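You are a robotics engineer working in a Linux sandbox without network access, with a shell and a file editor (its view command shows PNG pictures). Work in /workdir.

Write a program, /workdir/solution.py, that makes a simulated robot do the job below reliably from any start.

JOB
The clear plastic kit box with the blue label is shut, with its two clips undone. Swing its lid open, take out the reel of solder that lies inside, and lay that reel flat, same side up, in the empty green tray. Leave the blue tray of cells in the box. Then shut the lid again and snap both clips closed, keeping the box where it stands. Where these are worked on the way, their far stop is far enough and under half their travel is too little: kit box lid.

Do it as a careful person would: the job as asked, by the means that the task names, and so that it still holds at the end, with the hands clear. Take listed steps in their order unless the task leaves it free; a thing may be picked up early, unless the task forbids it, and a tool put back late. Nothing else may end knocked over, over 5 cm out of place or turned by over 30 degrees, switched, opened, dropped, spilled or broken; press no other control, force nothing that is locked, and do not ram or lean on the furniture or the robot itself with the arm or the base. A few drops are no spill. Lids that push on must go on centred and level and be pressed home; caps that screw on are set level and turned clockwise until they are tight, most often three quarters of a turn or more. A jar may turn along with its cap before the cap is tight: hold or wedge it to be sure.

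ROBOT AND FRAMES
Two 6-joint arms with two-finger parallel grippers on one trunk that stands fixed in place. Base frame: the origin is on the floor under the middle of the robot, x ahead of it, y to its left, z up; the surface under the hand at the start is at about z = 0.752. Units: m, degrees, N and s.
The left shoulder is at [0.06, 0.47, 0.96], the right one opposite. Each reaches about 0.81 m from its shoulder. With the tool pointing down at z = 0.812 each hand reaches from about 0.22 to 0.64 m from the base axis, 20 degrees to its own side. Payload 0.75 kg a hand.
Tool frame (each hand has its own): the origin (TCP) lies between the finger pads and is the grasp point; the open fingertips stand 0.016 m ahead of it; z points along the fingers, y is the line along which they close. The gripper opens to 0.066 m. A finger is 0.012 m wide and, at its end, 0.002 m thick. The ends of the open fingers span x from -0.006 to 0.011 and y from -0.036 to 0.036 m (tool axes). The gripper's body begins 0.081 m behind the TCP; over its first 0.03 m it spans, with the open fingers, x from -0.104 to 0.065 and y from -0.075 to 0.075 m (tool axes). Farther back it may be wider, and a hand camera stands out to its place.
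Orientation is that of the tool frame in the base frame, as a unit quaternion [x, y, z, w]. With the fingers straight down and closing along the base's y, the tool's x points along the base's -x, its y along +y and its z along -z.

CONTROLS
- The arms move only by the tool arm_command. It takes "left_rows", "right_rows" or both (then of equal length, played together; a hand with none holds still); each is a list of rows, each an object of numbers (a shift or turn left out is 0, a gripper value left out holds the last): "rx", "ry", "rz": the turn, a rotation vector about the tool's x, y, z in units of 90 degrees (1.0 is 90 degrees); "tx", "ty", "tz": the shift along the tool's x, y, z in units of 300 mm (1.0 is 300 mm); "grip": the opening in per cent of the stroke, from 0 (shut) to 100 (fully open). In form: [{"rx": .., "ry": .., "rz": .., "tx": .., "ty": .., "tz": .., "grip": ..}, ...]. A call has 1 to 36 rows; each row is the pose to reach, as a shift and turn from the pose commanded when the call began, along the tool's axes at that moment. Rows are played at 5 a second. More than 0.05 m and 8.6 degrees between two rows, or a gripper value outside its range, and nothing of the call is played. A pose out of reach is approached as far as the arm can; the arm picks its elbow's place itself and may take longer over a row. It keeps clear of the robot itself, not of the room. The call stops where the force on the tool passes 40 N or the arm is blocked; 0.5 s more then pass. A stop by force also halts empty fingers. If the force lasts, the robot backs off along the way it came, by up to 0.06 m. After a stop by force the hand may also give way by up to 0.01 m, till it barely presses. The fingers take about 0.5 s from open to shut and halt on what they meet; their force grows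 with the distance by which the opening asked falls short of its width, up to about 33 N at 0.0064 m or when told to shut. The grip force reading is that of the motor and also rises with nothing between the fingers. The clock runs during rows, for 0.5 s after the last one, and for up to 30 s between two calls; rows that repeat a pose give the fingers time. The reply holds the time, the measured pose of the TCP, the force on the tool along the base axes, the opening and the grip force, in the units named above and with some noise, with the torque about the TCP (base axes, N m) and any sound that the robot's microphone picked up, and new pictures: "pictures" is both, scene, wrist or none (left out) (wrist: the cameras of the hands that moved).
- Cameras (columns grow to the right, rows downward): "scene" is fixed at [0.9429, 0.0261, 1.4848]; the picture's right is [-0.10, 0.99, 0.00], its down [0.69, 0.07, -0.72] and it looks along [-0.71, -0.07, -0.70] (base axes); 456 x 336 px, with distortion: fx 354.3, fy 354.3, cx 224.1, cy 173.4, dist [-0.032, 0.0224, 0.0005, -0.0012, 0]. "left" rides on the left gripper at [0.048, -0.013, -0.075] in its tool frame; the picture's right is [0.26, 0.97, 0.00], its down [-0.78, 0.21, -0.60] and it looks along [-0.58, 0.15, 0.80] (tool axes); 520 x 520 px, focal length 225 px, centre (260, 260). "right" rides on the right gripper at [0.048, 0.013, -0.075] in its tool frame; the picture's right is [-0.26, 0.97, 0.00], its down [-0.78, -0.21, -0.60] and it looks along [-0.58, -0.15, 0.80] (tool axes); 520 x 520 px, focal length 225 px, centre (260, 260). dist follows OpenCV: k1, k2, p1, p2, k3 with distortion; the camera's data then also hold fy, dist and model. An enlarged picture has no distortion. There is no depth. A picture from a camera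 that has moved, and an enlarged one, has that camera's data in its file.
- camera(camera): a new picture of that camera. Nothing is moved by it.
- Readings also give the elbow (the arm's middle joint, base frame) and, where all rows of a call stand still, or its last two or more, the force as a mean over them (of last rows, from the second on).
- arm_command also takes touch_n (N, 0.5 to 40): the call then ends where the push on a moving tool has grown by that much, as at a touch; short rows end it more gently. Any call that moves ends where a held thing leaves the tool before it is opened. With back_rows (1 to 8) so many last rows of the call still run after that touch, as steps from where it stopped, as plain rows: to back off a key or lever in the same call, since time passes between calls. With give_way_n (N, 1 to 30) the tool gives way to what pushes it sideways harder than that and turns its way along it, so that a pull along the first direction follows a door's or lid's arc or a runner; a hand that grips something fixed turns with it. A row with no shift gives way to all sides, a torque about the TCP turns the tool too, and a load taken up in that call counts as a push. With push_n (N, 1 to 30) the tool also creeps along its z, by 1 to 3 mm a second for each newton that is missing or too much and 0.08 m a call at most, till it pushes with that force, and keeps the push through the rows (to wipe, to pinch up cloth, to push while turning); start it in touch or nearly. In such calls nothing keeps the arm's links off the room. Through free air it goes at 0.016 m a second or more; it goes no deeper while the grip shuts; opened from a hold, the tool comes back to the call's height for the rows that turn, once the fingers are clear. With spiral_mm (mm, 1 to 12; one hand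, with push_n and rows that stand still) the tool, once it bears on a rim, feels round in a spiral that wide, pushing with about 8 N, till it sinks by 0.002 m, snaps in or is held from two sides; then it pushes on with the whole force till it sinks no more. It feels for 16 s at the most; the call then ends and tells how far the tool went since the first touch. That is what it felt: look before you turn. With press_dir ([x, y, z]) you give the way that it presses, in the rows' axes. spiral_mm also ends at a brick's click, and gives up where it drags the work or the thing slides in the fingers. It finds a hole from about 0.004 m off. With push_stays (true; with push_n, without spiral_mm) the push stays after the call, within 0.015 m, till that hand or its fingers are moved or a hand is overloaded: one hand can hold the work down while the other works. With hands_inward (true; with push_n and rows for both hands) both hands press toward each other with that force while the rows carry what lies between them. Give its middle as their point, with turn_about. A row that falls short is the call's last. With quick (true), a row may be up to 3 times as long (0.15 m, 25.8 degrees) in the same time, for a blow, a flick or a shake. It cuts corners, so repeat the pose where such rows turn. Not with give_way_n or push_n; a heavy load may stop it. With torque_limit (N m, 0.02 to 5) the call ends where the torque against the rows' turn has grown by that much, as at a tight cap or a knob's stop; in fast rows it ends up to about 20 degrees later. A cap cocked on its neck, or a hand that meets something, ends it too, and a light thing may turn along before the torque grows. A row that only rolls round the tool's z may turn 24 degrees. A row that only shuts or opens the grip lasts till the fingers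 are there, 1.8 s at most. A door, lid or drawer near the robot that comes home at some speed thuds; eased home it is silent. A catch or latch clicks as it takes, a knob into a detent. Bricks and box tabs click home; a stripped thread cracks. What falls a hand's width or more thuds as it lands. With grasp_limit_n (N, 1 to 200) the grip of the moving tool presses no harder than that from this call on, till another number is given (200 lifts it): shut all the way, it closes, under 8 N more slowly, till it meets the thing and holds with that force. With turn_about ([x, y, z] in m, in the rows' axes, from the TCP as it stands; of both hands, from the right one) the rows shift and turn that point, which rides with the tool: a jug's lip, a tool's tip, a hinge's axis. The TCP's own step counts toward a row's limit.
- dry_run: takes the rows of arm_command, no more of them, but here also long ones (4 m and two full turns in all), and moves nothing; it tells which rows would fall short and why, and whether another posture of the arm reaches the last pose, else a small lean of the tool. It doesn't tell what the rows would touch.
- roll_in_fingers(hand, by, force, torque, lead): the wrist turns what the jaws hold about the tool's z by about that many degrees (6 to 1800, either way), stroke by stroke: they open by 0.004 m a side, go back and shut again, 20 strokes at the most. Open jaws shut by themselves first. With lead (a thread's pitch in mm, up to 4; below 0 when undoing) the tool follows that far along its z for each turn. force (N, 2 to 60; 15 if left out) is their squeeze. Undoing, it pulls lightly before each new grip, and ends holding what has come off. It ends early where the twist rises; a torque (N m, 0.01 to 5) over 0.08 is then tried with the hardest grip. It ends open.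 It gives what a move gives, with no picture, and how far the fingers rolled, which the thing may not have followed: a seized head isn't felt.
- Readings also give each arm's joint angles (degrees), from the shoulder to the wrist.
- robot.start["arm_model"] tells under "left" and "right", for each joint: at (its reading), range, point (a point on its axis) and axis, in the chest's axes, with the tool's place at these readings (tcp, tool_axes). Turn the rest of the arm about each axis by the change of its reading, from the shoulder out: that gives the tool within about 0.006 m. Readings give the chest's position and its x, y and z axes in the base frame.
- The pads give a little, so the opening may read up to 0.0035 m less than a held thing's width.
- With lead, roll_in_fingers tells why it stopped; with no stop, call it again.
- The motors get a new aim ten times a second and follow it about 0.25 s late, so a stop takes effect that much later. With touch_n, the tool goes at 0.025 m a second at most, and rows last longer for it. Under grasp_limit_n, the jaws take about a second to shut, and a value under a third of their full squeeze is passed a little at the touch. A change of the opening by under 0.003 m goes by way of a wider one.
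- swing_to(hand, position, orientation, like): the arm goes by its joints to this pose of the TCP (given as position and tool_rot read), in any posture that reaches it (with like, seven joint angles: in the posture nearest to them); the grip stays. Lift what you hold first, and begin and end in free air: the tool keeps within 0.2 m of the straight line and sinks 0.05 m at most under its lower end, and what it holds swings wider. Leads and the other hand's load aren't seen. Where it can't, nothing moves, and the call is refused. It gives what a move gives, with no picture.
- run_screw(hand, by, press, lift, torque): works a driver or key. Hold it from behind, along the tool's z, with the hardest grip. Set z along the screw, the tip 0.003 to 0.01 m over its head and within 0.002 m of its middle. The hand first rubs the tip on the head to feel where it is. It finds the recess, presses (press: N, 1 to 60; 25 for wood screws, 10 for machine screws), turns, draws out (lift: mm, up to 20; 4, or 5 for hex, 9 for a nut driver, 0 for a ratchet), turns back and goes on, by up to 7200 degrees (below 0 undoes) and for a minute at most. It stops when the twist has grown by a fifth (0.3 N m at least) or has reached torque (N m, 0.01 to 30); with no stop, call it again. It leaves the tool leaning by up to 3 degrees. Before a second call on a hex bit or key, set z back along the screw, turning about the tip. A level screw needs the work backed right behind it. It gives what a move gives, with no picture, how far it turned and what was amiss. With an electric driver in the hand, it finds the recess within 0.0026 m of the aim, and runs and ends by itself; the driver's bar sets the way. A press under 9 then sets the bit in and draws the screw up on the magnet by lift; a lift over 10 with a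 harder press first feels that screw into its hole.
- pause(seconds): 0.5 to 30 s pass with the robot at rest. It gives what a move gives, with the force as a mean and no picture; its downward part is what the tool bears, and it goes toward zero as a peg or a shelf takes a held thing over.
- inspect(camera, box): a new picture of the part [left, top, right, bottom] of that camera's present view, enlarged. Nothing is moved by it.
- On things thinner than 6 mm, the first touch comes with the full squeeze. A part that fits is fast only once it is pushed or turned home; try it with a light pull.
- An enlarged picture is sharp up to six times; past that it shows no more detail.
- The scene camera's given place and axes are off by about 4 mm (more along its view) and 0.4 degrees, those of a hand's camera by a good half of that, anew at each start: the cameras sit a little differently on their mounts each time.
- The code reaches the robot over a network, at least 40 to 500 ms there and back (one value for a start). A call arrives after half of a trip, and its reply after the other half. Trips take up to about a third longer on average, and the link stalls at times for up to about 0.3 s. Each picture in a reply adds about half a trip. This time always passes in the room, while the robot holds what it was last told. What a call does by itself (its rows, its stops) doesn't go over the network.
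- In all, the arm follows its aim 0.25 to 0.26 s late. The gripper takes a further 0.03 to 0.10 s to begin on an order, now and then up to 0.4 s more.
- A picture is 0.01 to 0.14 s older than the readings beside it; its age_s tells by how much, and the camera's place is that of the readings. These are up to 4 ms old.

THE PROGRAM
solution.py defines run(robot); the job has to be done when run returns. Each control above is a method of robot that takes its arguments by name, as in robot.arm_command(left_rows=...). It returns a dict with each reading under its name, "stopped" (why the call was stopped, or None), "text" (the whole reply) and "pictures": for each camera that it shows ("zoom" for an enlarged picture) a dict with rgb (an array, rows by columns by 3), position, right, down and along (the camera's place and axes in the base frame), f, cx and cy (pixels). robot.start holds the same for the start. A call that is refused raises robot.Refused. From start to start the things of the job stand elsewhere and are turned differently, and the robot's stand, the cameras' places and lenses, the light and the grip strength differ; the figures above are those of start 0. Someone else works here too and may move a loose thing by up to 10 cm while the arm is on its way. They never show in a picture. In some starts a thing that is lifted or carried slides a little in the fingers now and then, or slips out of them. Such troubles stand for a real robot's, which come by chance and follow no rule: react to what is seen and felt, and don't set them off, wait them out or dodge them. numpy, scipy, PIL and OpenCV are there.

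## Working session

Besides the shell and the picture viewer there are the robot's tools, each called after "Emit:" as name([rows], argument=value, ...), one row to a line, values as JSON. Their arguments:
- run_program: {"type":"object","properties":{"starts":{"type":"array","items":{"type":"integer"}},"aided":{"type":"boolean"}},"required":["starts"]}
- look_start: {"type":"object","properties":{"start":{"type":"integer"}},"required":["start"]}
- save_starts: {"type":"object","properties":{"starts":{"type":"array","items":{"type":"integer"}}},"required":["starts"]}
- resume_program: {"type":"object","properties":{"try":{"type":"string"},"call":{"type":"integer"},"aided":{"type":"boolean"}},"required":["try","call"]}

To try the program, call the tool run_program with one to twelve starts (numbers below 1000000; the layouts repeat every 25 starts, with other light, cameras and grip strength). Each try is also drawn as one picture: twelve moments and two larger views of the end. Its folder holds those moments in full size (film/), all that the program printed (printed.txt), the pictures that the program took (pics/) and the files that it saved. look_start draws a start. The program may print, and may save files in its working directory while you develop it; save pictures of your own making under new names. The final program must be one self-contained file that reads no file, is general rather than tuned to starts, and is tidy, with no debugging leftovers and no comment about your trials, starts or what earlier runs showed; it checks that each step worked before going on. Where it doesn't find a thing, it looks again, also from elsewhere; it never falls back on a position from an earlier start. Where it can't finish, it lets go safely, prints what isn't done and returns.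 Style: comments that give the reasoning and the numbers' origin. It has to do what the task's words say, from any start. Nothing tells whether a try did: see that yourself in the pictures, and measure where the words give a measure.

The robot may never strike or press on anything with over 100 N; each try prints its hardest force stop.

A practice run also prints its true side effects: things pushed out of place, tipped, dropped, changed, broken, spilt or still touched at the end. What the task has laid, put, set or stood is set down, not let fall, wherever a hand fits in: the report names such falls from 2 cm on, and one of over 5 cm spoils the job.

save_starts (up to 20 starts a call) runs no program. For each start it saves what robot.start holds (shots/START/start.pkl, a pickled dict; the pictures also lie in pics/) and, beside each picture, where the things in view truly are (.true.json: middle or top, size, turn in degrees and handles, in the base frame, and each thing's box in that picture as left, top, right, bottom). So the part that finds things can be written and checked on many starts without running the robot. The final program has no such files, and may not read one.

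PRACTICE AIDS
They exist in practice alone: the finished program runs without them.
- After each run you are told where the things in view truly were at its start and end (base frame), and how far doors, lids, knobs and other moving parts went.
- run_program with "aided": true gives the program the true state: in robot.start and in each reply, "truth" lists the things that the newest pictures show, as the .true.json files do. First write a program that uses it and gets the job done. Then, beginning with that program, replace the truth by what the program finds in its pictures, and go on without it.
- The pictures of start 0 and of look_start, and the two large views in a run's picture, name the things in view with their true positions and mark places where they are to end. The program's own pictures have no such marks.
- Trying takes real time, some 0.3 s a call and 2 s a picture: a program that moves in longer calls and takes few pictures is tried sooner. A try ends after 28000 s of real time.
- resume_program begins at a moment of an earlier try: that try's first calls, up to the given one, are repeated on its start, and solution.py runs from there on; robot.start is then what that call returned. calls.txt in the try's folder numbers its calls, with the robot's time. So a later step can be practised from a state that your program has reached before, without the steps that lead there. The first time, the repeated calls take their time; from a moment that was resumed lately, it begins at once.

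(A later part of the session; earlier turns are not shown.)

View /workdir/dev/m0.png

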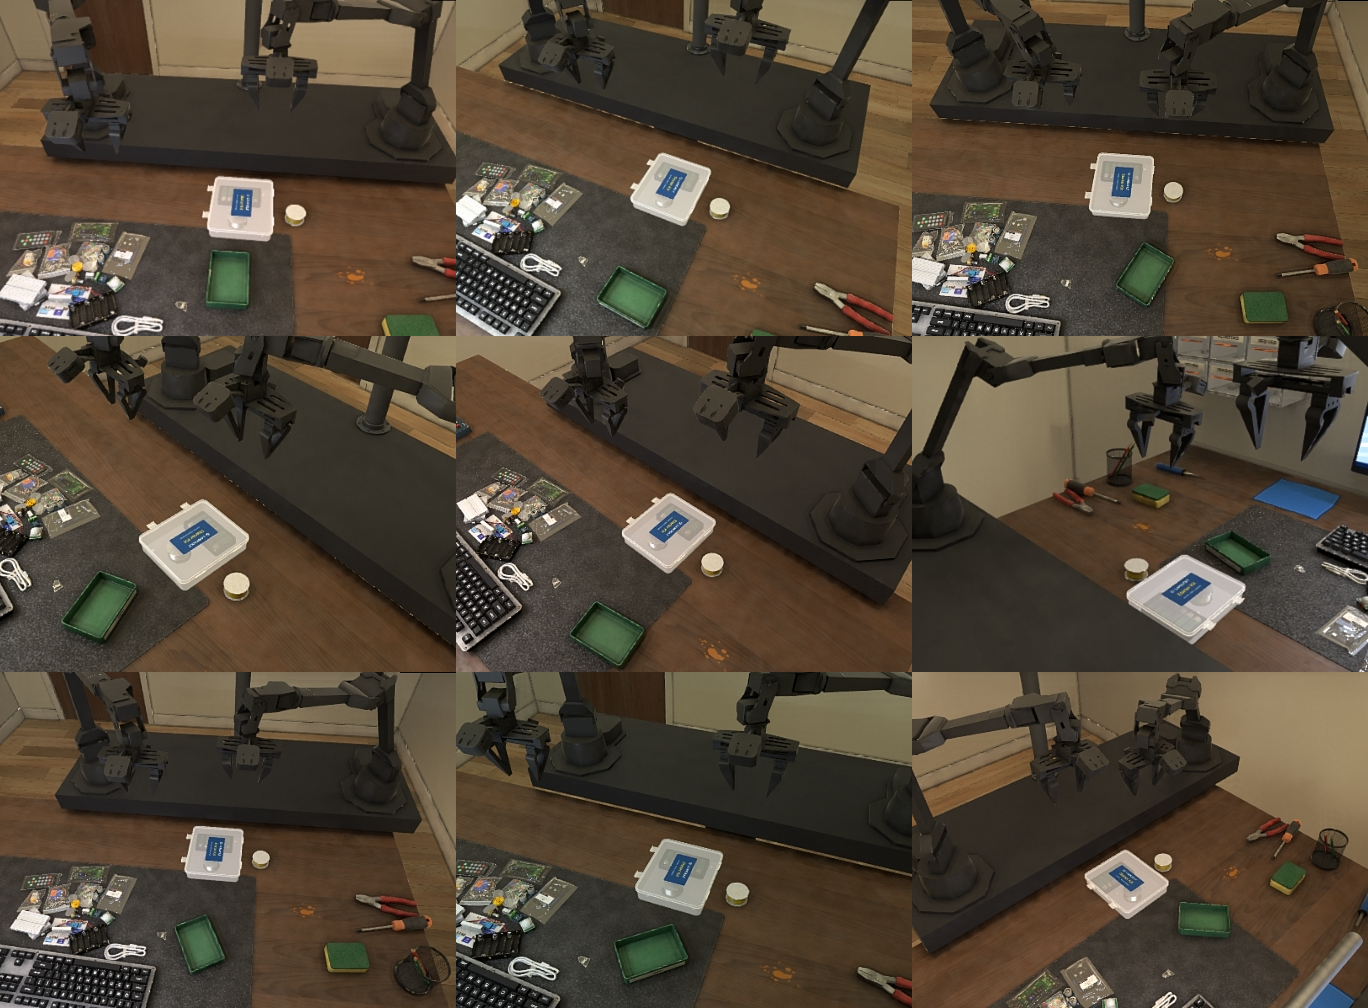

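View /workdir/dev/m1.png

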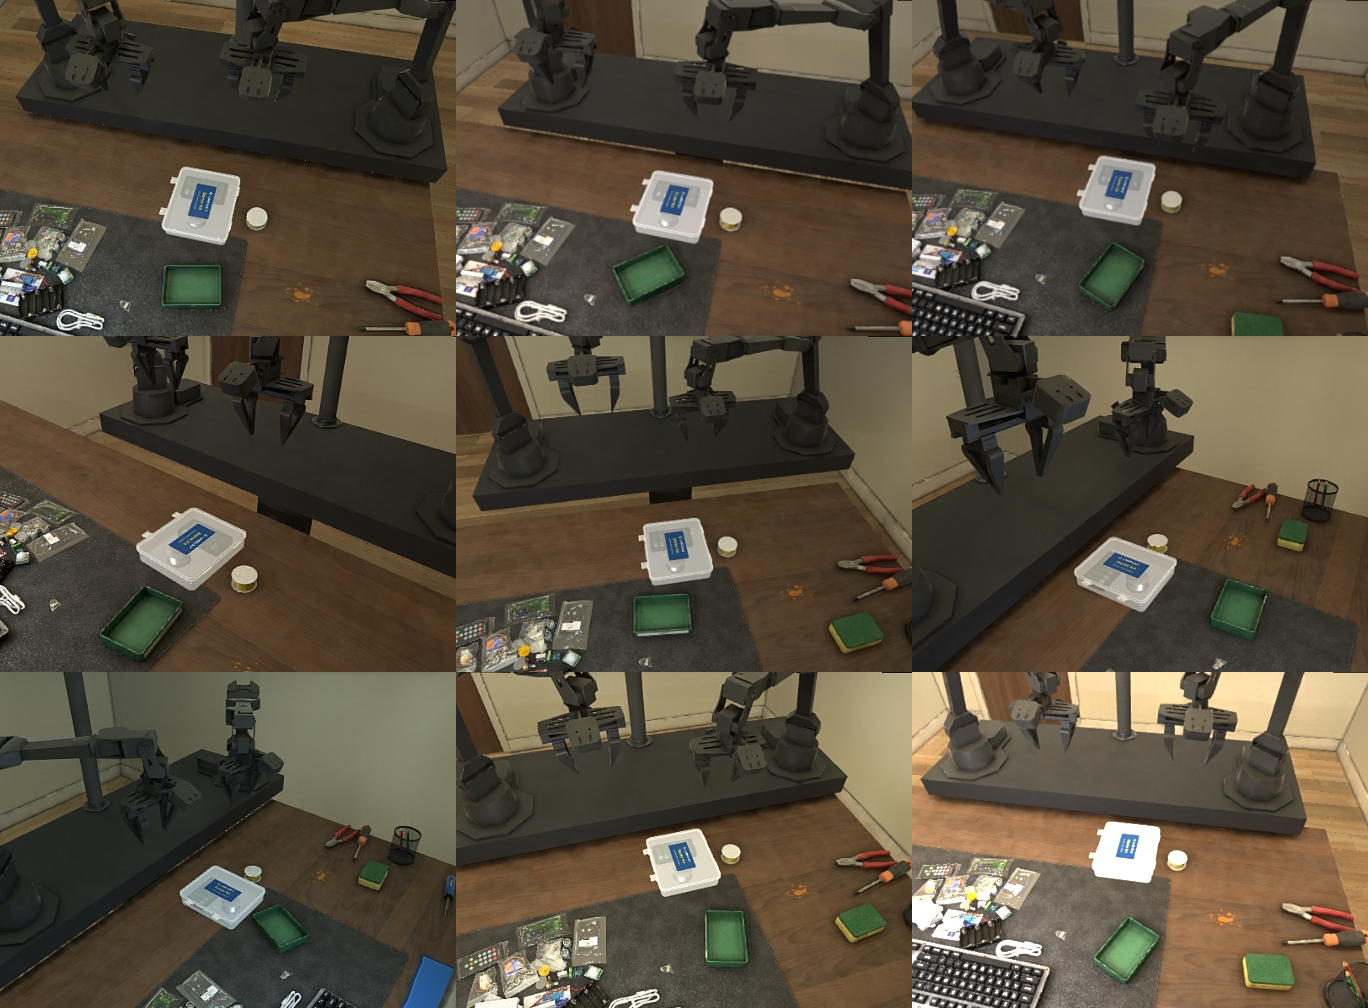

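View /workdir/dev/m2.png

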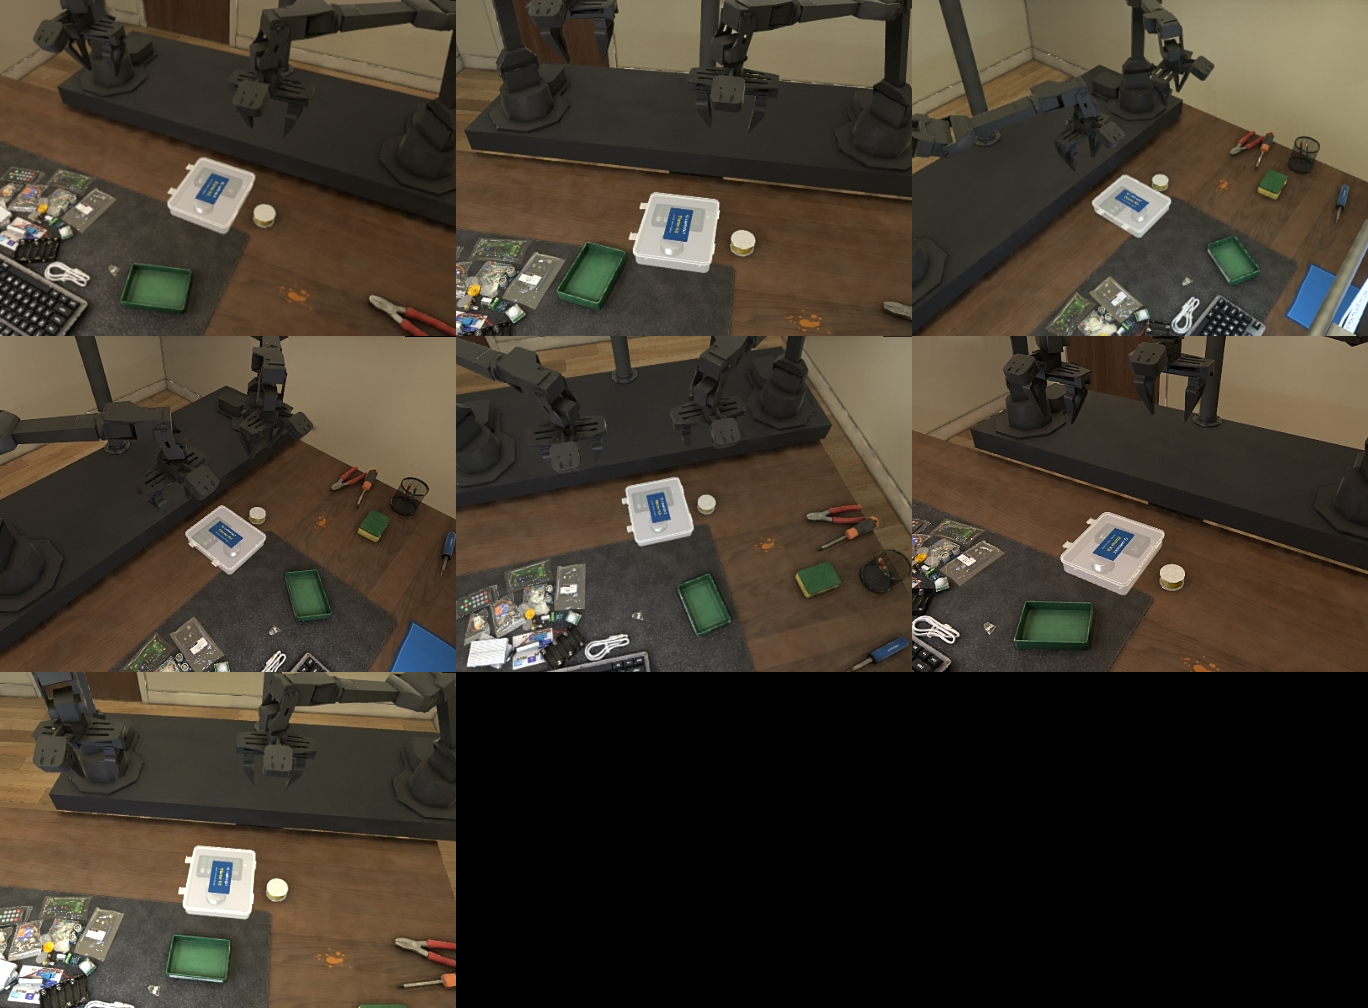

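```bash
cd /workdir; python3 -c "
from PIL import Image
W=Image.new('RGB',(1560,1040))
for i,(s,c) in enumerate([(0,'left'),(2,'left'),(2,'right'),(11,'left'),(11,'right'),(24,'right')]):
    W.paste(Image.open(f'shots/{s}/pics/000_{c}.png'),(520*(i%3),520*(i//3)))
W.save('dev/w.png')
"
```

```text
(no output)
```

View /workdir/dev/w.png

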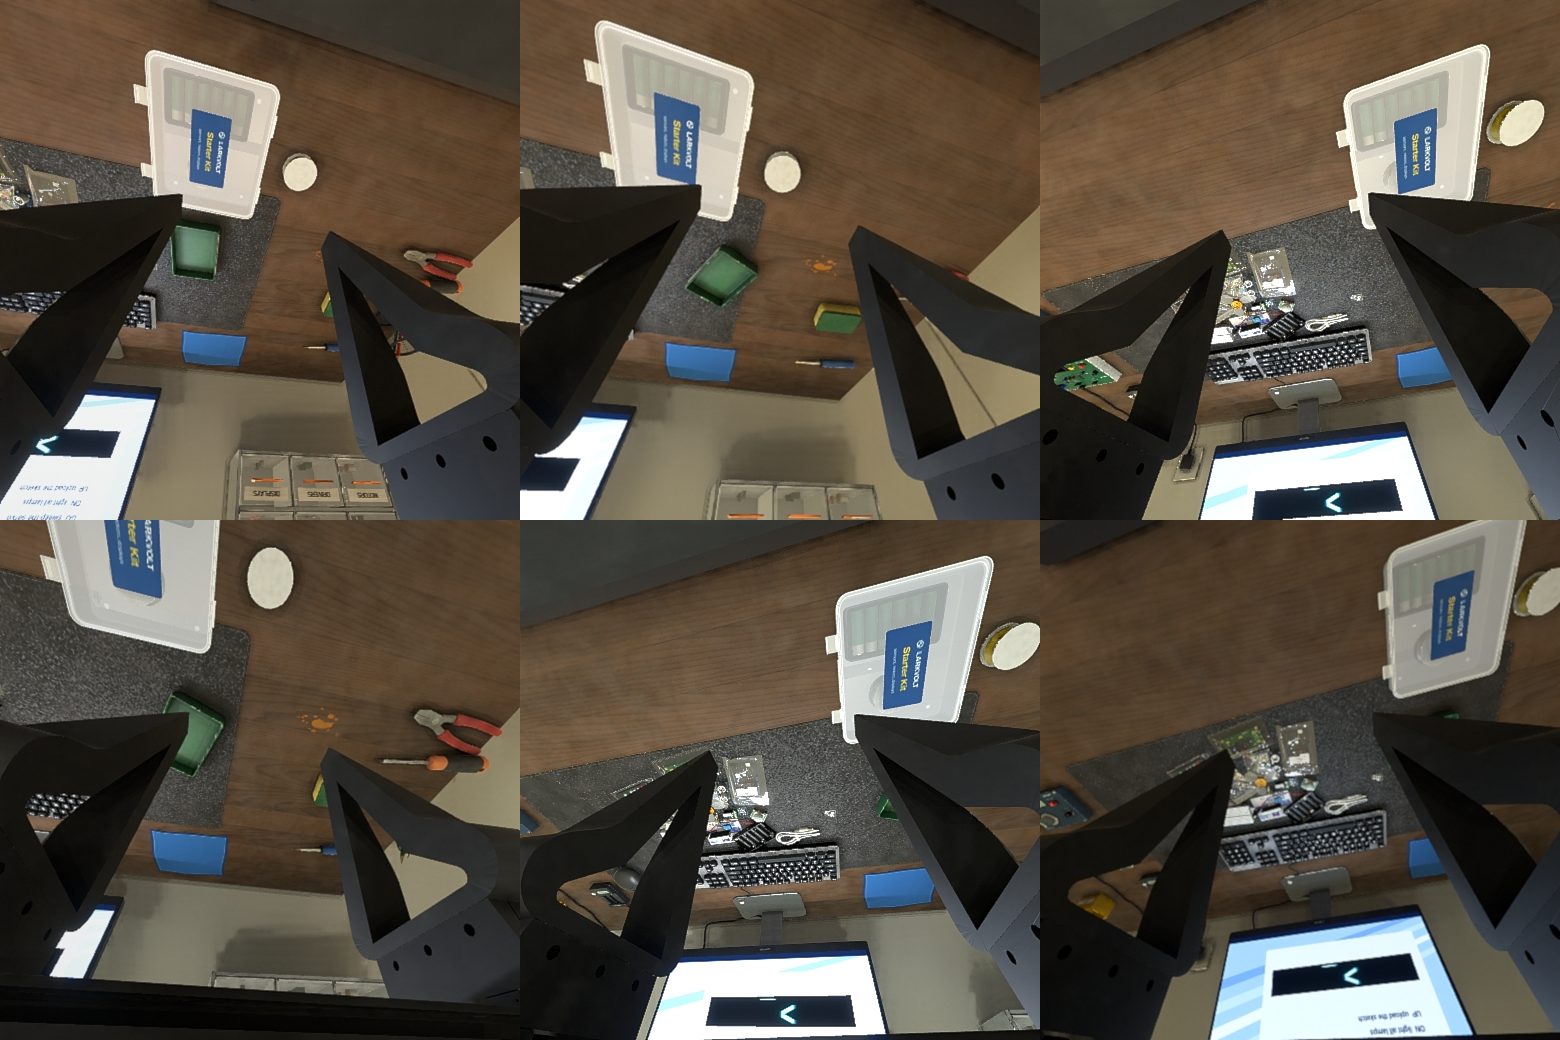

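```bash
cd /workdir; cat > dev/base.py <<'E'
import numpy as np, pickle, cv2, time
from scipy.spatial.transform import Rotation as Rot
SH={'left':np.array([0.06,0.47,0.96]),'right':np.array([0.06,-0.47,0.96])}
def unit(v):
    v=np.asarray(v,float); return v/np.linalg.norm(v)
def tool(heading,tilt,roll=0):
    "fingers lean by tilt from straight down toward heading"
    R0=np.array([[-1.,0,0],[0,1,0],[0,0,-1]])
    return Rot.from_euler('z',heading,degrees=True).as_matrix()@Rot.from_euler('y',-tilt,degrees=True).as_matrix()@R0@Rot.from_euler('z',roll,degrees=True).as_matrix()
class Dev:
    def __init__(s,robot):
        s.r=robot; s.last=robot.start; s.log=[]; s.truth={}
        s.take(robot.start,'start')
    def take(s,rep,tag=''):
        if 'left_position' in rep: s.last=rep
        for t in (rep.get('truth') or []):
            s.truth[t['name']]=t
        s.log.append((tag,rep))
        return rep
    def pose(s,h):
        return np.array(s.last[h+'_position']),Rot.from_quat(s.last[h+'_tool_rot']).as_matrix()
    def rows(s,h,wps,step=0.03,astep=7,grip=None,base=None):
        p0,R0=base or s.pose(h); rows=[]; p,R=p0,R0
        for q,Q in wps:
            q=np.asarray(q,float)
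            rv=Rot.from_matrix(R.T@Q).as_rotvec()
            n=int(max(1,np.ceil(np.linalg.norm(q-p)/step),np.ceil(np.degrees(np.linalg.norm(rv))/astep)))
            for i in range(1,n+1):
                pi=p+(q-p)*i/n; Ri=R@Rot.from_rotvec(rv*i/n).as_matrix()
                t=R0.T@(pi-p0)/0.3; r=Rot.from_matrix(R0.T@Ri).as_rotvec()/(np.pi/2)
                d=dict(tx=t[0],ty=t[1],tz=t[2],rx=r[0],ry=r[1],rz=r[2]); d={k:float(v) for k,v in d.items()}
                if grip is not None: d['grip']=float(grip)
                rows.append(d)
            p,R=q,Q
        return rows
    def path(s,h,wps,step=0.03,astep=7,grip=None,tag='',hold=0,**kw):
        rows=s.rows(h,wps,step,astep,grip); rows+= [rows[-1]]*hold
        rep=s.take(s.r.arm_command(**{h+'_rows':rows},**kw),tag)
        p,R=s.pose(h); q,Q=wps[-1]
        print(tag,h,'t',rep['t'],'n',len(rows),'pos',p.round(4),'err mm',((p-q)*1000).round(1),'rot err',np.degrees(Rot.from_matrix(R@Q.T).as_rotvec()).round(1),'F',rep[h+'_force'],'gap',rep[h+'_finger_gap'],'stop',rep['stopped'])
        return rep
    def go(s,h,p,R=None,**kw):
        if R is None: R=s.pose(h)[1]
        return s.path(h,[(np.asarray(p,float),R)],**kw)
    def grip(s,h,g,**kw):
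        rep=s.take(s.r.arm_command(**{h+'_rows':[{'grip':g}]},**kw),'grip')
        print('grip',g,rep[h+'_finger_gap'],rep[h+'_finger_force'],rep['stopped'])
        return rep
    def cam(s,c,tag=''): return s.take(s.r.camera(camera=c),tag)
    def zoom(s,c,box,tag=''): return s.take(s.r.inspect(camera=c,box=[int(b) for b in box]),tag)
    def zoom_at(s,c,P,half,tag=''):
        pic=s.cam(c)['pictures'][c]
        d=np.asarray(P)-pic['position']; z=d@pic['along']
        u=pic['cx']+pic['f']*(d@pic['right'])/z; v=pic['cy']+pic['f']*(d@pic['down'])/z
        H,W=pic['rgb'].shape[:2]
        u=np.clip(u,half,W-half); v=np.clip(v,half,H-half)
        return s.zoom(c,[u-half,v-half,u+half,v+half],tag)
    def save(s):
        pickle.dump(s.log,open('log.pkl','wb'))
E
cat > dev/e1.py <<'E'
def run(robot):
    d=Dev(robot)
    print(type(robot.start.get('truth')), list(robot.start.keys()))
    try:
        c=np.array(d.truth['clear kit box']['centre'])
        rep=d.go('left',[0.33,0.2,0.95],tool(-45,20),tag='L')
        print(rep['text']); print(list(rep.keys()))
        rep=d.go('right',c+[0.0,-0.13,0.12],tool(90,30),tag='R1',pictures='both')
        print(rep['text'])
        d.go('right',c+[0.0,-0.13,0.12],tool(90,30),tag='R1b')
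        d.go('right',c+[0.0,-0.12,0.04],tool(90,40),tag='R2',pictures='both')
        r=d.zoom_at('right',c+[0.047,-0.085,0.015],70); print(r['text'])
        d.zoom_at('right',c+[0.0,-0.085,0.015],70)
        d.zoom_at('scene',d.pose('right')[0]+[0,-0.04,0.04],60)
        d.zoom_at('scene',c,45)
        d.go('right',c+[0.0,-0.2,0.15],tool(50,30),tag='R3')
        d.go('right',c+[-0.03,-0.11,0.05],tool(10,35),tag='R4',pictures='both')
        d.zoom_at('right',c+[-0.047,-0.085,0.015],70)
        d.zoom_at('scene',d.pose('right')[0]+[-0.04,0,0.04],60)
        d.go('right',c+[0.0,-0.1,0.17],tool(0,0),tag='R5')
        d.grip('right',0)
        d.go('left',c+[-0.03,0.1,0.2],tool(-90,75),tag='L2',pictures='both')
        d.zoom_at('left',d.pose('right')[0]+[0,0,0.06],100)
    finally:
        d.save()
E
cat dev/base.py dev/e1.py > solution.py
```

```text
(no output)
```

Emit:
run_program(starts=[0], aided=true)

```text
start 0: the program ran to its end; ended at 20 s after 23 calls; force stops 0; side effects: none; picture: runs/003_start0/film.png
truly, at the start (base frame, m): kit box lid middle [0.324, 0.008, 0.791], turned to -0.0 degrees (shut 0.0, open 186.0); reel of solder middle [0.36, 0.0, 0.766], turned -90.0 degrees; parts tray top [0.532, -0.007, 0.754], turned -178.0 degrees; right kit box clip middle [0.372, -0.083, 0.787], turned to 80.0 degrees (shut 0.0, open 80.0); sealed controller board pack middle [0.486, -0.259, 0.76], turned 0.0 degrees; ultrasonic sensor middle [0.496, -0.309, 0.759], turned -103.0 degrees; sealed character display pack middle [0.429, -0.364, 0.761], turned 0.0 degrees; sealed diode pack middle [0.503, -0.349, 0.758], turned 0.0 degrees; fresh alkaline cell middle [0.275, 0.042, 0.761], turned 0.0 degrees; fresh alkaline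 cell middle [0.275, 0.025, 0.761], turned 0.0 degrees; fresh alkaline cell middle [0.275, 0.008, 0.761], turned 0.0 degrees; motion sensor middle [0.569, -0.257, 0.764], turned -34.0 degrees; single-digit display middle [0.557, -0.323, 0.758], turned -2.0 degrees; clear kit box middle [0.325, 0.009, 0.769], turned 0.0 degrees; motor driver board middle [0.556, -0.296, 0.758], turned -6.0 degrees; propeller middle [0.538, -0.357, 0.757], turned 0.0 degrees
truly, at the end (base frame, m): kit box lid middle [0.324, 0.008, 0.791], turned to -0.0 degrees (shut 0.0, open 186.0); reel of solder middle [0.36, 0.0, 0.766], turned -90.0 degrees; parts tray top [0.532, -0.007, 0.754], turned -178.0 degrees; right kit box clip middle [0.372, -0.083, 0.787], turned to 80.0 degrees (shut 0.0, open 80.0); left kit box clip middle [0.278, -0.083, 0.786], turned to 80.0 degrees (shut 0.0, open 80.0); fresh alkaline cell middle [0.275, -0.043, 0.761], turned 0.0 degrees; fresh alkaline cell middle [0.275, -0.026, 0.761], turned 0.0 degrees; fresh alkaline cell middle [0.275, -0.009, 0.761], turned 0.0 degrees; clear kit box middle [0.325, 0.009, 0.769], turned 0.0 degrees; fresh alkaline cell middle [0.275, 0.008, 0.761], turned 0.0 degrees; tray of fresh cells middle [0.275, 0.0, 0.76], turned 0.0 degrees; yellow wire reel middle [0.33, 0.15, 0.763], turned -90.0 degrees; fresh alkaline cell middle [0.275, 0.042, 0.761], turned 0.0 degrees; fresh alkaline cell middle [0.275, 0.025, 0.761], turned 0.0 degrees; parts tray middle [0.532, -0.007, 0.764], turned -178.0 degrees; sealed controller board pack middle [0.486, -0.259, 0.76], turned 0.0 degrees
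truly, parts that move: kit box lid turns from 0 (shut) to 186 (open) degrees: -0 at the start, -0 to -0 on the way, -0 at the end; right kit box clip turns from 0 (shut) to 80 (open) degrees: 80 at the start, 80 to 80 on the way, 80 at the end; left kit box clip turns from 0 (shut) to 80 (open) degrees: 80 at the start, 80 to 80 on the way, 80 at the end
7.8, 11.2, 0.0, 79.5, 0.0, 90.0, 27.7]
right_elbow: [0.1599, -0.4148, 1.2422]
left joints allow a turn about the tool's z of: [170.0, -170.0]
chest position: [-0.0002, 0.0002, 0.9602]
chest axes: [[1.0, 0.0, 0.0], [0.0, 1.0, 0.0], [0.0, 0.0, 1.0]]
['stopped', 'text', 't', 'left_position', 'left_tool_rot', 'left_force', 'left_wrist_torque', 'left_finger_gap', 'left_finger_force', 'left_joint angles', 'left_elbow', 'right_position', 'right_tool_rot', 'right_force', 'right_wrist_torque', 'right_finger_gap', 'right_finger_force', 'right_joint angles', 'right_elbow', "left joints allow a turn about the tool's z of", 'chest position', 'chest axes', 'truth', 'pictures']
R1 right t 5.7 n 14 pos [ 0.329  -0.1215  0.8955] err mm [ 4.  -0.5  6.5] rot err [-0.  -1.  -0.1] F [3.2, 0.3, 6.2] gap 0.0661 stop None
t: 5.7
left_position: [0.3297, 0.1998, 0.9459]
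left_tool_rot: [0.377, 0.911, -0.067, 0.155]
left_force: [8.1, -10.1, 0.3]
left_wrist_torque: [0.12, 0.07, -0.01]
left_finger_gap: 0.066
left_finger_force: 0.1
left_joint angles: [44.9, -2.9, 0.0, 118.2, 0.4, 45.3, -0.2]
left_elbow: [0.0903, 0.4399, 1.2627]
right_position: [0.329, -0.1215, 0.8955]
right_tool_rot: [0.684, -0.682, -0.177, -0.189]
right_force: [3.2, 0.3, 6.2]
right_wrist_torque: [-0.25, 0.32, 0.27]
right_finger_gap: 0.0661
right_finger_force: 0.0
right_joint angles: [43.1, 11.7, 0.0, 113.6, 35.1, 38.0, -72.0]
right_elbow: [0.1459, -0.3886, 1.2393]
right joints allow a turn about the tool's z of: [240.0, -100.0]
chest position: [-0.0002, 0.0002, 0.9602]
chest axes: [[1.0, 0.0, 0.0], [0.0, 1.0, 0.0], [0.0, 0.0, 1.0]]
R1b right t 6.7 n 1 pos [ 0.3245 -0.1203  0.8893] err mm [-0.5  0.7  0.3] rot err [ 0.3  0.1 -0.1] F [3.0, 2.1, 6.6] gap 0.0661 stop None
R2 right t 7.8 n 3 pos [ 0.323  -0.108   0.8104] err mm [-2.   3.   1.4] rot err [ 0.1 -0.3  0.9] F [1.8, 2.2, 4.8] gap 0.0661 stop None
3.72 times; it has an f, cx and cy of its own
R3 right t 11.3 n 7 pos [ 0.3238 -0.1953  0.906 ] err mm [ -1.2  -4.3 -13. ] rot err [-1.   1.7 -0.9] F [4.7, 4.0, -7.4] gap 0.0661 stop None
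R4 right t 13.1 n 6 pos [ 0.297  -0.1017  0.8278] err mm [ 2.  -0.7  8.8] rot err [ 0.6 -1.1  0.2] F [-4.1, -11.9, 3.3] gap 0.0661 stop None
R5 right t 15.7 n 6 pos [ 0.3226 -0.0896  0.9375] err mm [-2.4  1.4 -1.5] rot err [ 0.  -0.3  0.3] F [-10.0, -14.2, -3.1] gap 0.0661 stop None
grip 0 0.0 23.1 None
L2 left t 19.7 n 11 pos [0.2924 0.1101 0.9754] err mm [-2.6  1.1  6.4] rot err [-0.1 -0.6  0. ] F [-10.4, 7.6, 2.8] gap 0.066 stop None
```

```bash
cd /workdir; ls -R runs/003_start0; cat runs/003_start0/calls.txt; cat > dev/mont.py <<'E'
import sys,glob
from PIL import Image, ImageDraw
def mont(files,out,cols=3,size=520):
    n=len(files); rows=(n+cols-1)//cols
    W=Image.new('RGB',(size*cols,size*rows))
    for i,f in enumerate(files):
        im=Image.open(f).convert('RGB'); k=size/max(im.size); im=im.resize((int(im.size[0]*k),int(im.size[1]*k)),Image.LANCZOS)
        ImageDraw.Draw(im).text((3,3),'/'.join(f.split('/')[-3::2]),fill=(255,255,0))
        W.paste(im,(size*(i%cols),size*(i//cols)))
    W.save(out)
if __name__=='__main__':
    mont(sys.argv[3:],'/workdir/dev/w.png',int(sys.argv[1]),int(sys.argv[2]))
E
```

```text
runs/003_start0:
calls.txt
film
film.png
log.pkl
pics
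printed.txt
solution.py

runs/003_start0/film:
00_0s.png
01_6s.png
02_6s.png
03_8s.png
04_9s.png
05_9s.png
06_9s.png
07_13s.png
08_14s.png
09_20s.png
10_20s.png
11_20s.png

runs/003_start0/pics:
000_left.json
000_left.png
000_right.json
000_right.png
000_scene.json
000_scene.png
002_right.json
002_right.png
002_scene.json
002_scene.png
004_right.json
004_right.png
004_scene.json
004_scene.png
005_right.json
005_right.png
006_zoom.json
006_zoom.png
007_right.json
007_right.png
008_zoom.json
008_zoom.png
009_scene.json
009_scene.png
010_zoom.json
010_zoom.png
011_scene.json
011_scene.png
012_zoom.json
012_zoom.png
014_right.json
014_right.png
014_scene.json
014_scene.png
015_right.json
015_right.png
016_zoom.json
016_zoom.png
017_scene.json
017_scene.png
018_zoom.json
018_zoom.png
021_left.json
021_left.png
021_scene.json
021_scene.png
022_left.json
022_left.png
023_zoom.json
023_zoom.png
1 2.3 s arm_command
2 5.7 s arm_command
3 6.7 s arm_command
4 7.8 s arm_command
5 8.1 s camera
6 8.2 s inspect
7 8.4 s camera
8 8.6 s inspect
9 8.7 s camera
10 8.9 s inspect
11 9.0 s camera
12 9.2 s inspect
13 11.3 s arm_command
14 13.1 s arm_command
15 13.4 s camera
16 13.6 s inspect
17 13.7 s camera
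18 13.9 s inspect
19 15.7 s arm_command
20 16.9 s arm_command
21 19.7 s arm_command
22 20.0 s camera
23 20.1 s inspect
```

```bash
cd /workdir; P=runs/003_start0/pics; python3 dev/mont.py 3 520 $P/004_right.png $P/006_zoom.png $P/008_zoom.png $P/010_zoom.png $P/012_zoom.png $P/014_right.png $P/016_zoom.png $P/018_zoom.png $P/022_left.png
```

```text
(no output)
```

View /workdir/dev/w.png

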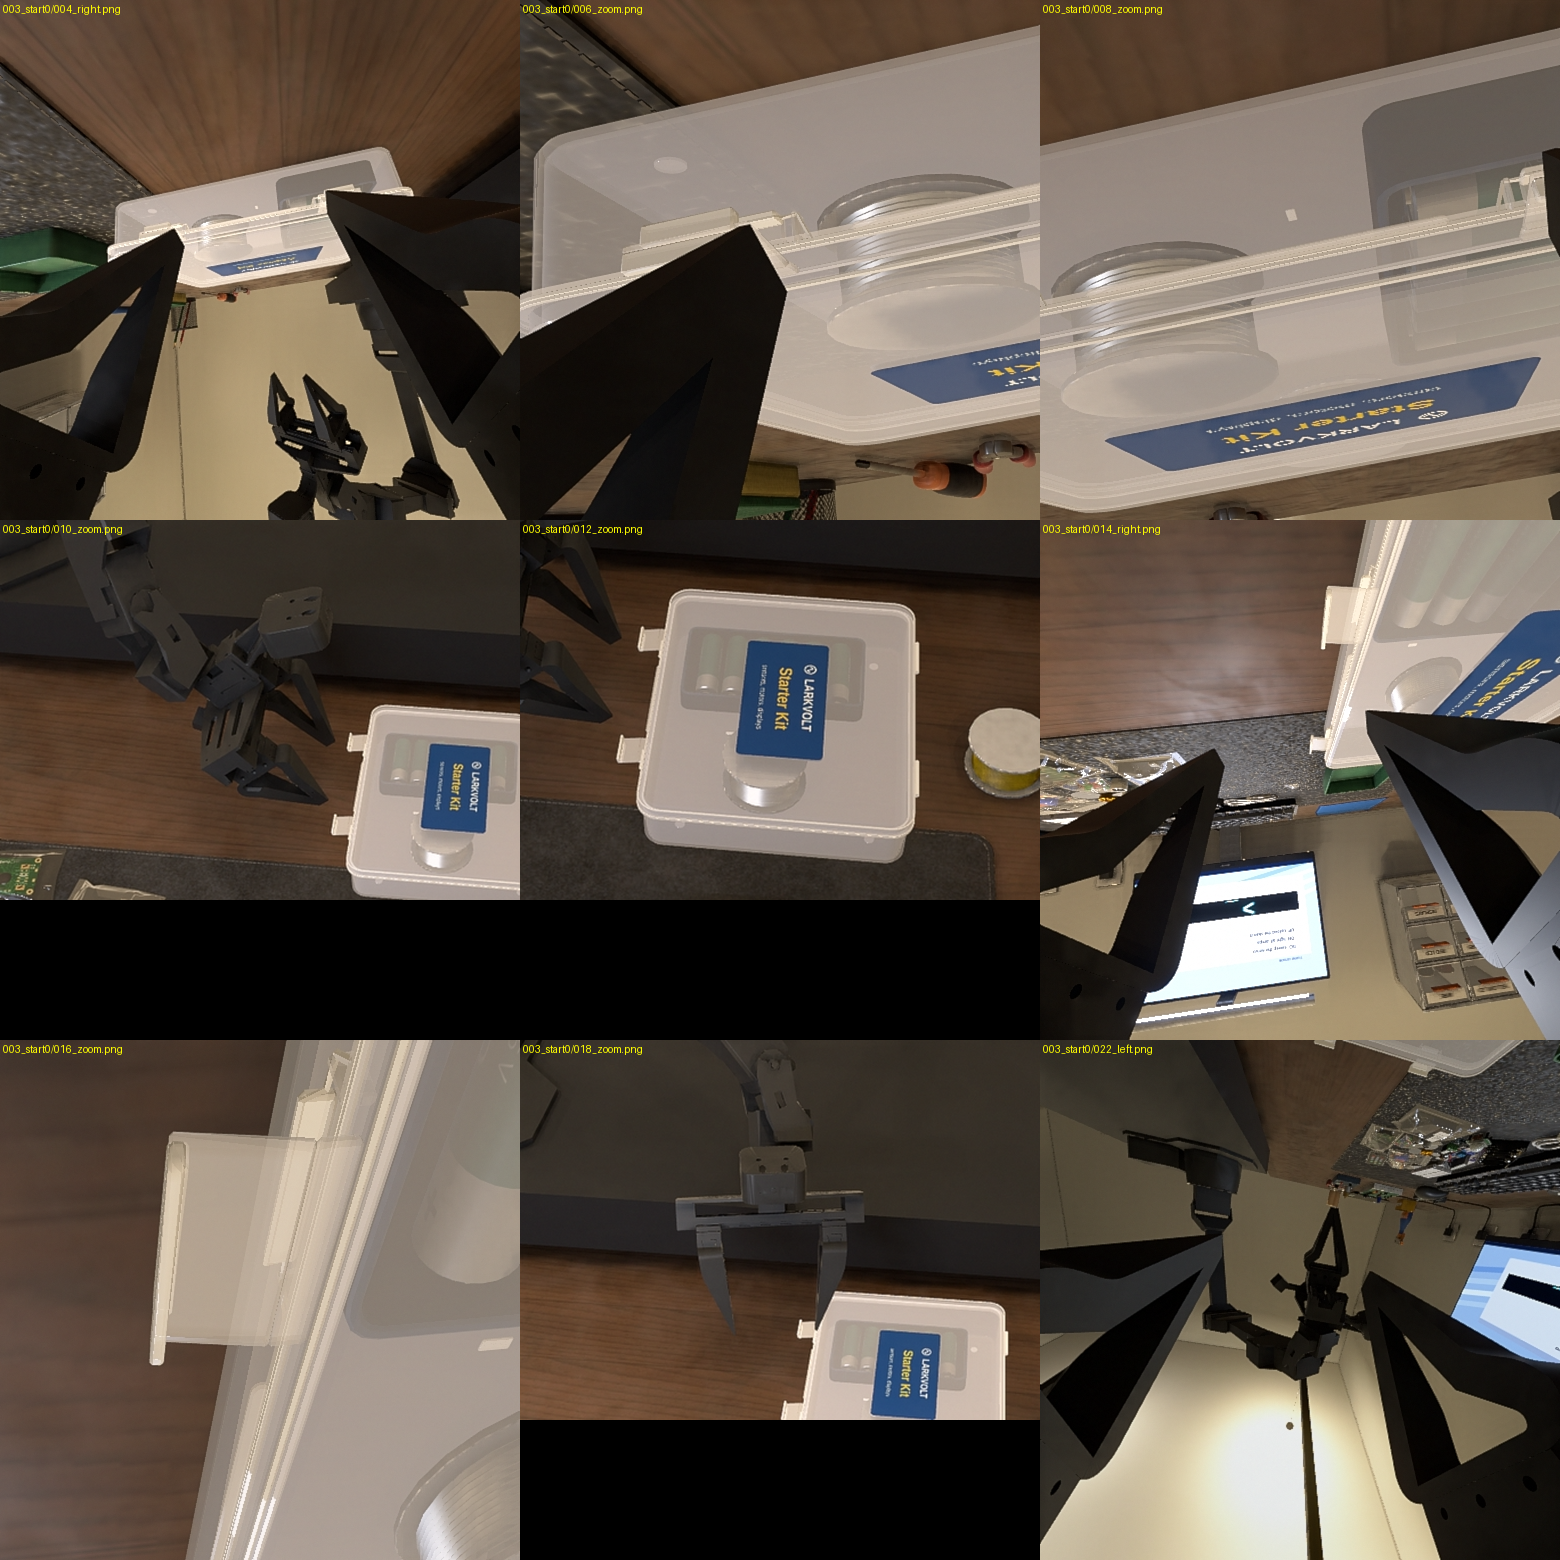

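```bash
cd /workdir; P=runs/003_start0/pics; python3 -c "
from PIL import Image
im=Image.open('$P/023_zoom.png');print(im.size, Image.open('$P/012_zoom.png').size)
im=im.rotate(180).point(lambda v:int(255*(v/255)**0.5)).resize((1040,1040),Image.LANCZOS);im.save('dev/w.png')"; cat $P/023_zoom.json; cat runs/003_start0/printed.txt | head -30
```

```text
(520, 520) (456, 334)
{"position": [0.2801, 0.1939, 0.9487], "right": [0.969, 0.0638, -0.2386], "down": [0.1975, 0.38, 0.9037], "along": [0.1484, -0.9228, 0.3556], "f": 585.9, "cx": 236.6, "cy": 371.8, "age_s": 0.018}<class 'list'> ['stopped', 'text', 't', 'left_position', 'left_tool_rot', 'left_force', 'left_wrist_torque', 'left_finger_gap', 'left_finger_force', 'left_joint angles', 'left_elbow', 'right_position', 'right_tool_rot', 'right_force', 'right_wrist_torque', 'right_finger_gap', 'right_finger_force', 'right_joint angles', 'right_elbow', 'chest position', 'chest axes', 'truth', 'pictures', 'arm_model']
L left t 2.3 n 8 pos [0.3296 0.1977 0.9466] err mm [-0.4 -2.3 -3.4] rot err [ 0.3  0.7 -0. ] F [10.4, -10.9, 0.6] gap 0.066 stop None
t: 2.3
left_position: [0.3296, 0.1977, 0.9466]
left_tool_rot: [0.377, 0.911, -0.066, 0.154]
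left_force: [10.4, -10.9, 0.6]
left_wrist_torque: [0.2, 0.11, 0.01]
left_finger_gap: 0.066
left_finger_force: 0.0
left_joint angles: [45.2, -2.7, 0.0, 117.8, 0.2, 45.6, 0.1]
left_elbow: [0.088, 0.4403, 1.2613]
right_position: [0.4263, -0.2768, 1.0394]
right_tool_rot: [-0.001, 1.0, -0.003, -0.005]
right_force: [-1.0, -0.5, -1.4]
right_wrist_torque: [-0.03, -0.1, -0.01]
right_finger_gap: 0.0661
right_finger_force: 0.2
right_joint angles: [27.8, 11.2, 0.0, 79.5, 0.0, 90.0, 27.7]
right_elbow: [0.1599, -0.4148, 1.2422]
left joints allow a turn about the tool's z of: [170.0, -170.0]
chest position: [-0.0002, 0.0002, 0.9602]
chest axes: [[1.0, 0.0, 0.0], [0.0, 1.0, 0.0], [0.0, 0.0, 1.0]]
['stopped', 'text', 't', 'left_position', 'left_tool_rot', 'left_force', 'left_wrist_torque', 'left_finger_gap', 'left_finger_force', 'left_joint angles', 'left_elbow', 'right_position', 'right_tool_rot', 'right_force', 'right_wrist_torque', 'right_finger_gap', 'right_finger_force', 'right_joint angles', 'right_elbow', "left joints allow a turn about the tool's z of", 'chest position', 'chest axes', 'truth', 'pictures']
R1 right t 5.7 n 14 pos [ 0.329  -0.1215  0.8955] err mm [ 4.  -0.5  6.5] rot err [-0.  -1.  -0.1] F [3.2, 0.3, 6.2] gap 0.0661 stop None
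t: 5.7
left_position: [0.3297, 0.1998, 0.9459]
left_tool_rot: [0.377, 0.911, -0.067, 0.155]
left_force: [8.1, -10.1, 0.3]
left_wrist_torque: [0.12, 0.07, -0.01]
left_finger_gap: 0.066
```

View /workdir/dev/w.png

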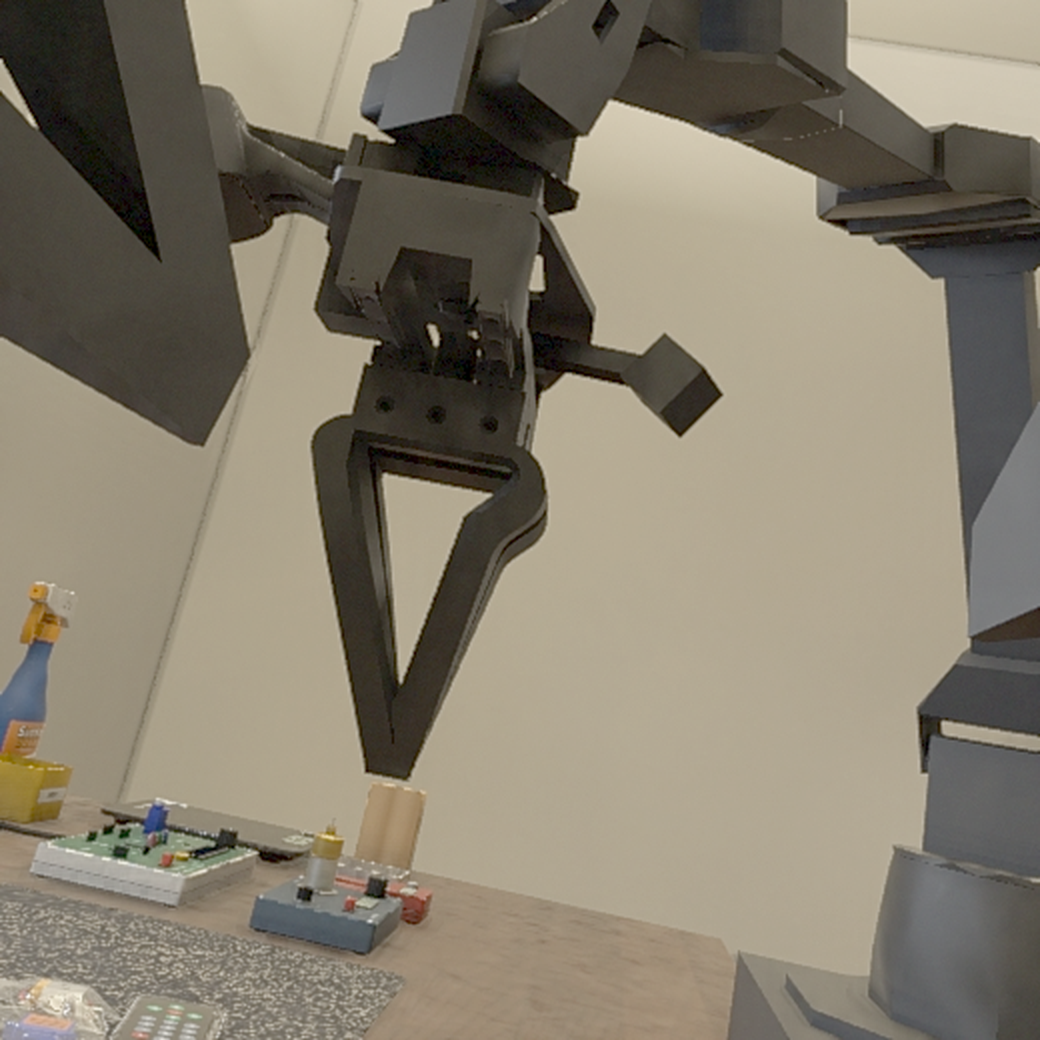

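```bash
cd /workdir; cat > dev/e2.py <<'E'
def run(robot):
    d=Dev(robot)
    try:
        c=np.array(d.truth['clear kit box']['centre'])
        d.zoom_at('scene',c+[0,0,0.015],48,tag='scenebox')
        t=[v for k,v in d.truth.items() if k=='parts tray'][0]
        d.zoom_at('scene',t.get('top',t.get('centre')),40,tag='scenetray')
        d.go('left',[0.33,c[1]+0.28,1.0],tool(-30,20),tag='L',step=0.045,astep=8)
        d.go('right',c+[0.0,-0.09,0.14],tool(75,25),tag='R1',step=0.045,astep=8)
        d.zoom_at('right',c+[0,0,0.028],130,tag='R1')
        d.go('right',c+[-0.047,-0.12,0.05],tool(90,40),tag='R2')
        d.zoom_at('right',c+[0,0,0.028],130,tag='R2')
        d.go('right',c+[0.0,-0.25,0.2],tool(50,30),tag='R3',step=0.045,astep=8)
        d.go('left',c+[0.02,0.04,0.12],tool(-55,30),tag='L1',step=0.045,astep=8)
        d.zoom_at('left',c+[0,0,0.028],130,tag='L1')
    finally:
        d.save()
E
cat dev/base.py dev/e2.py > solution.py
```

```text
(no output)
```

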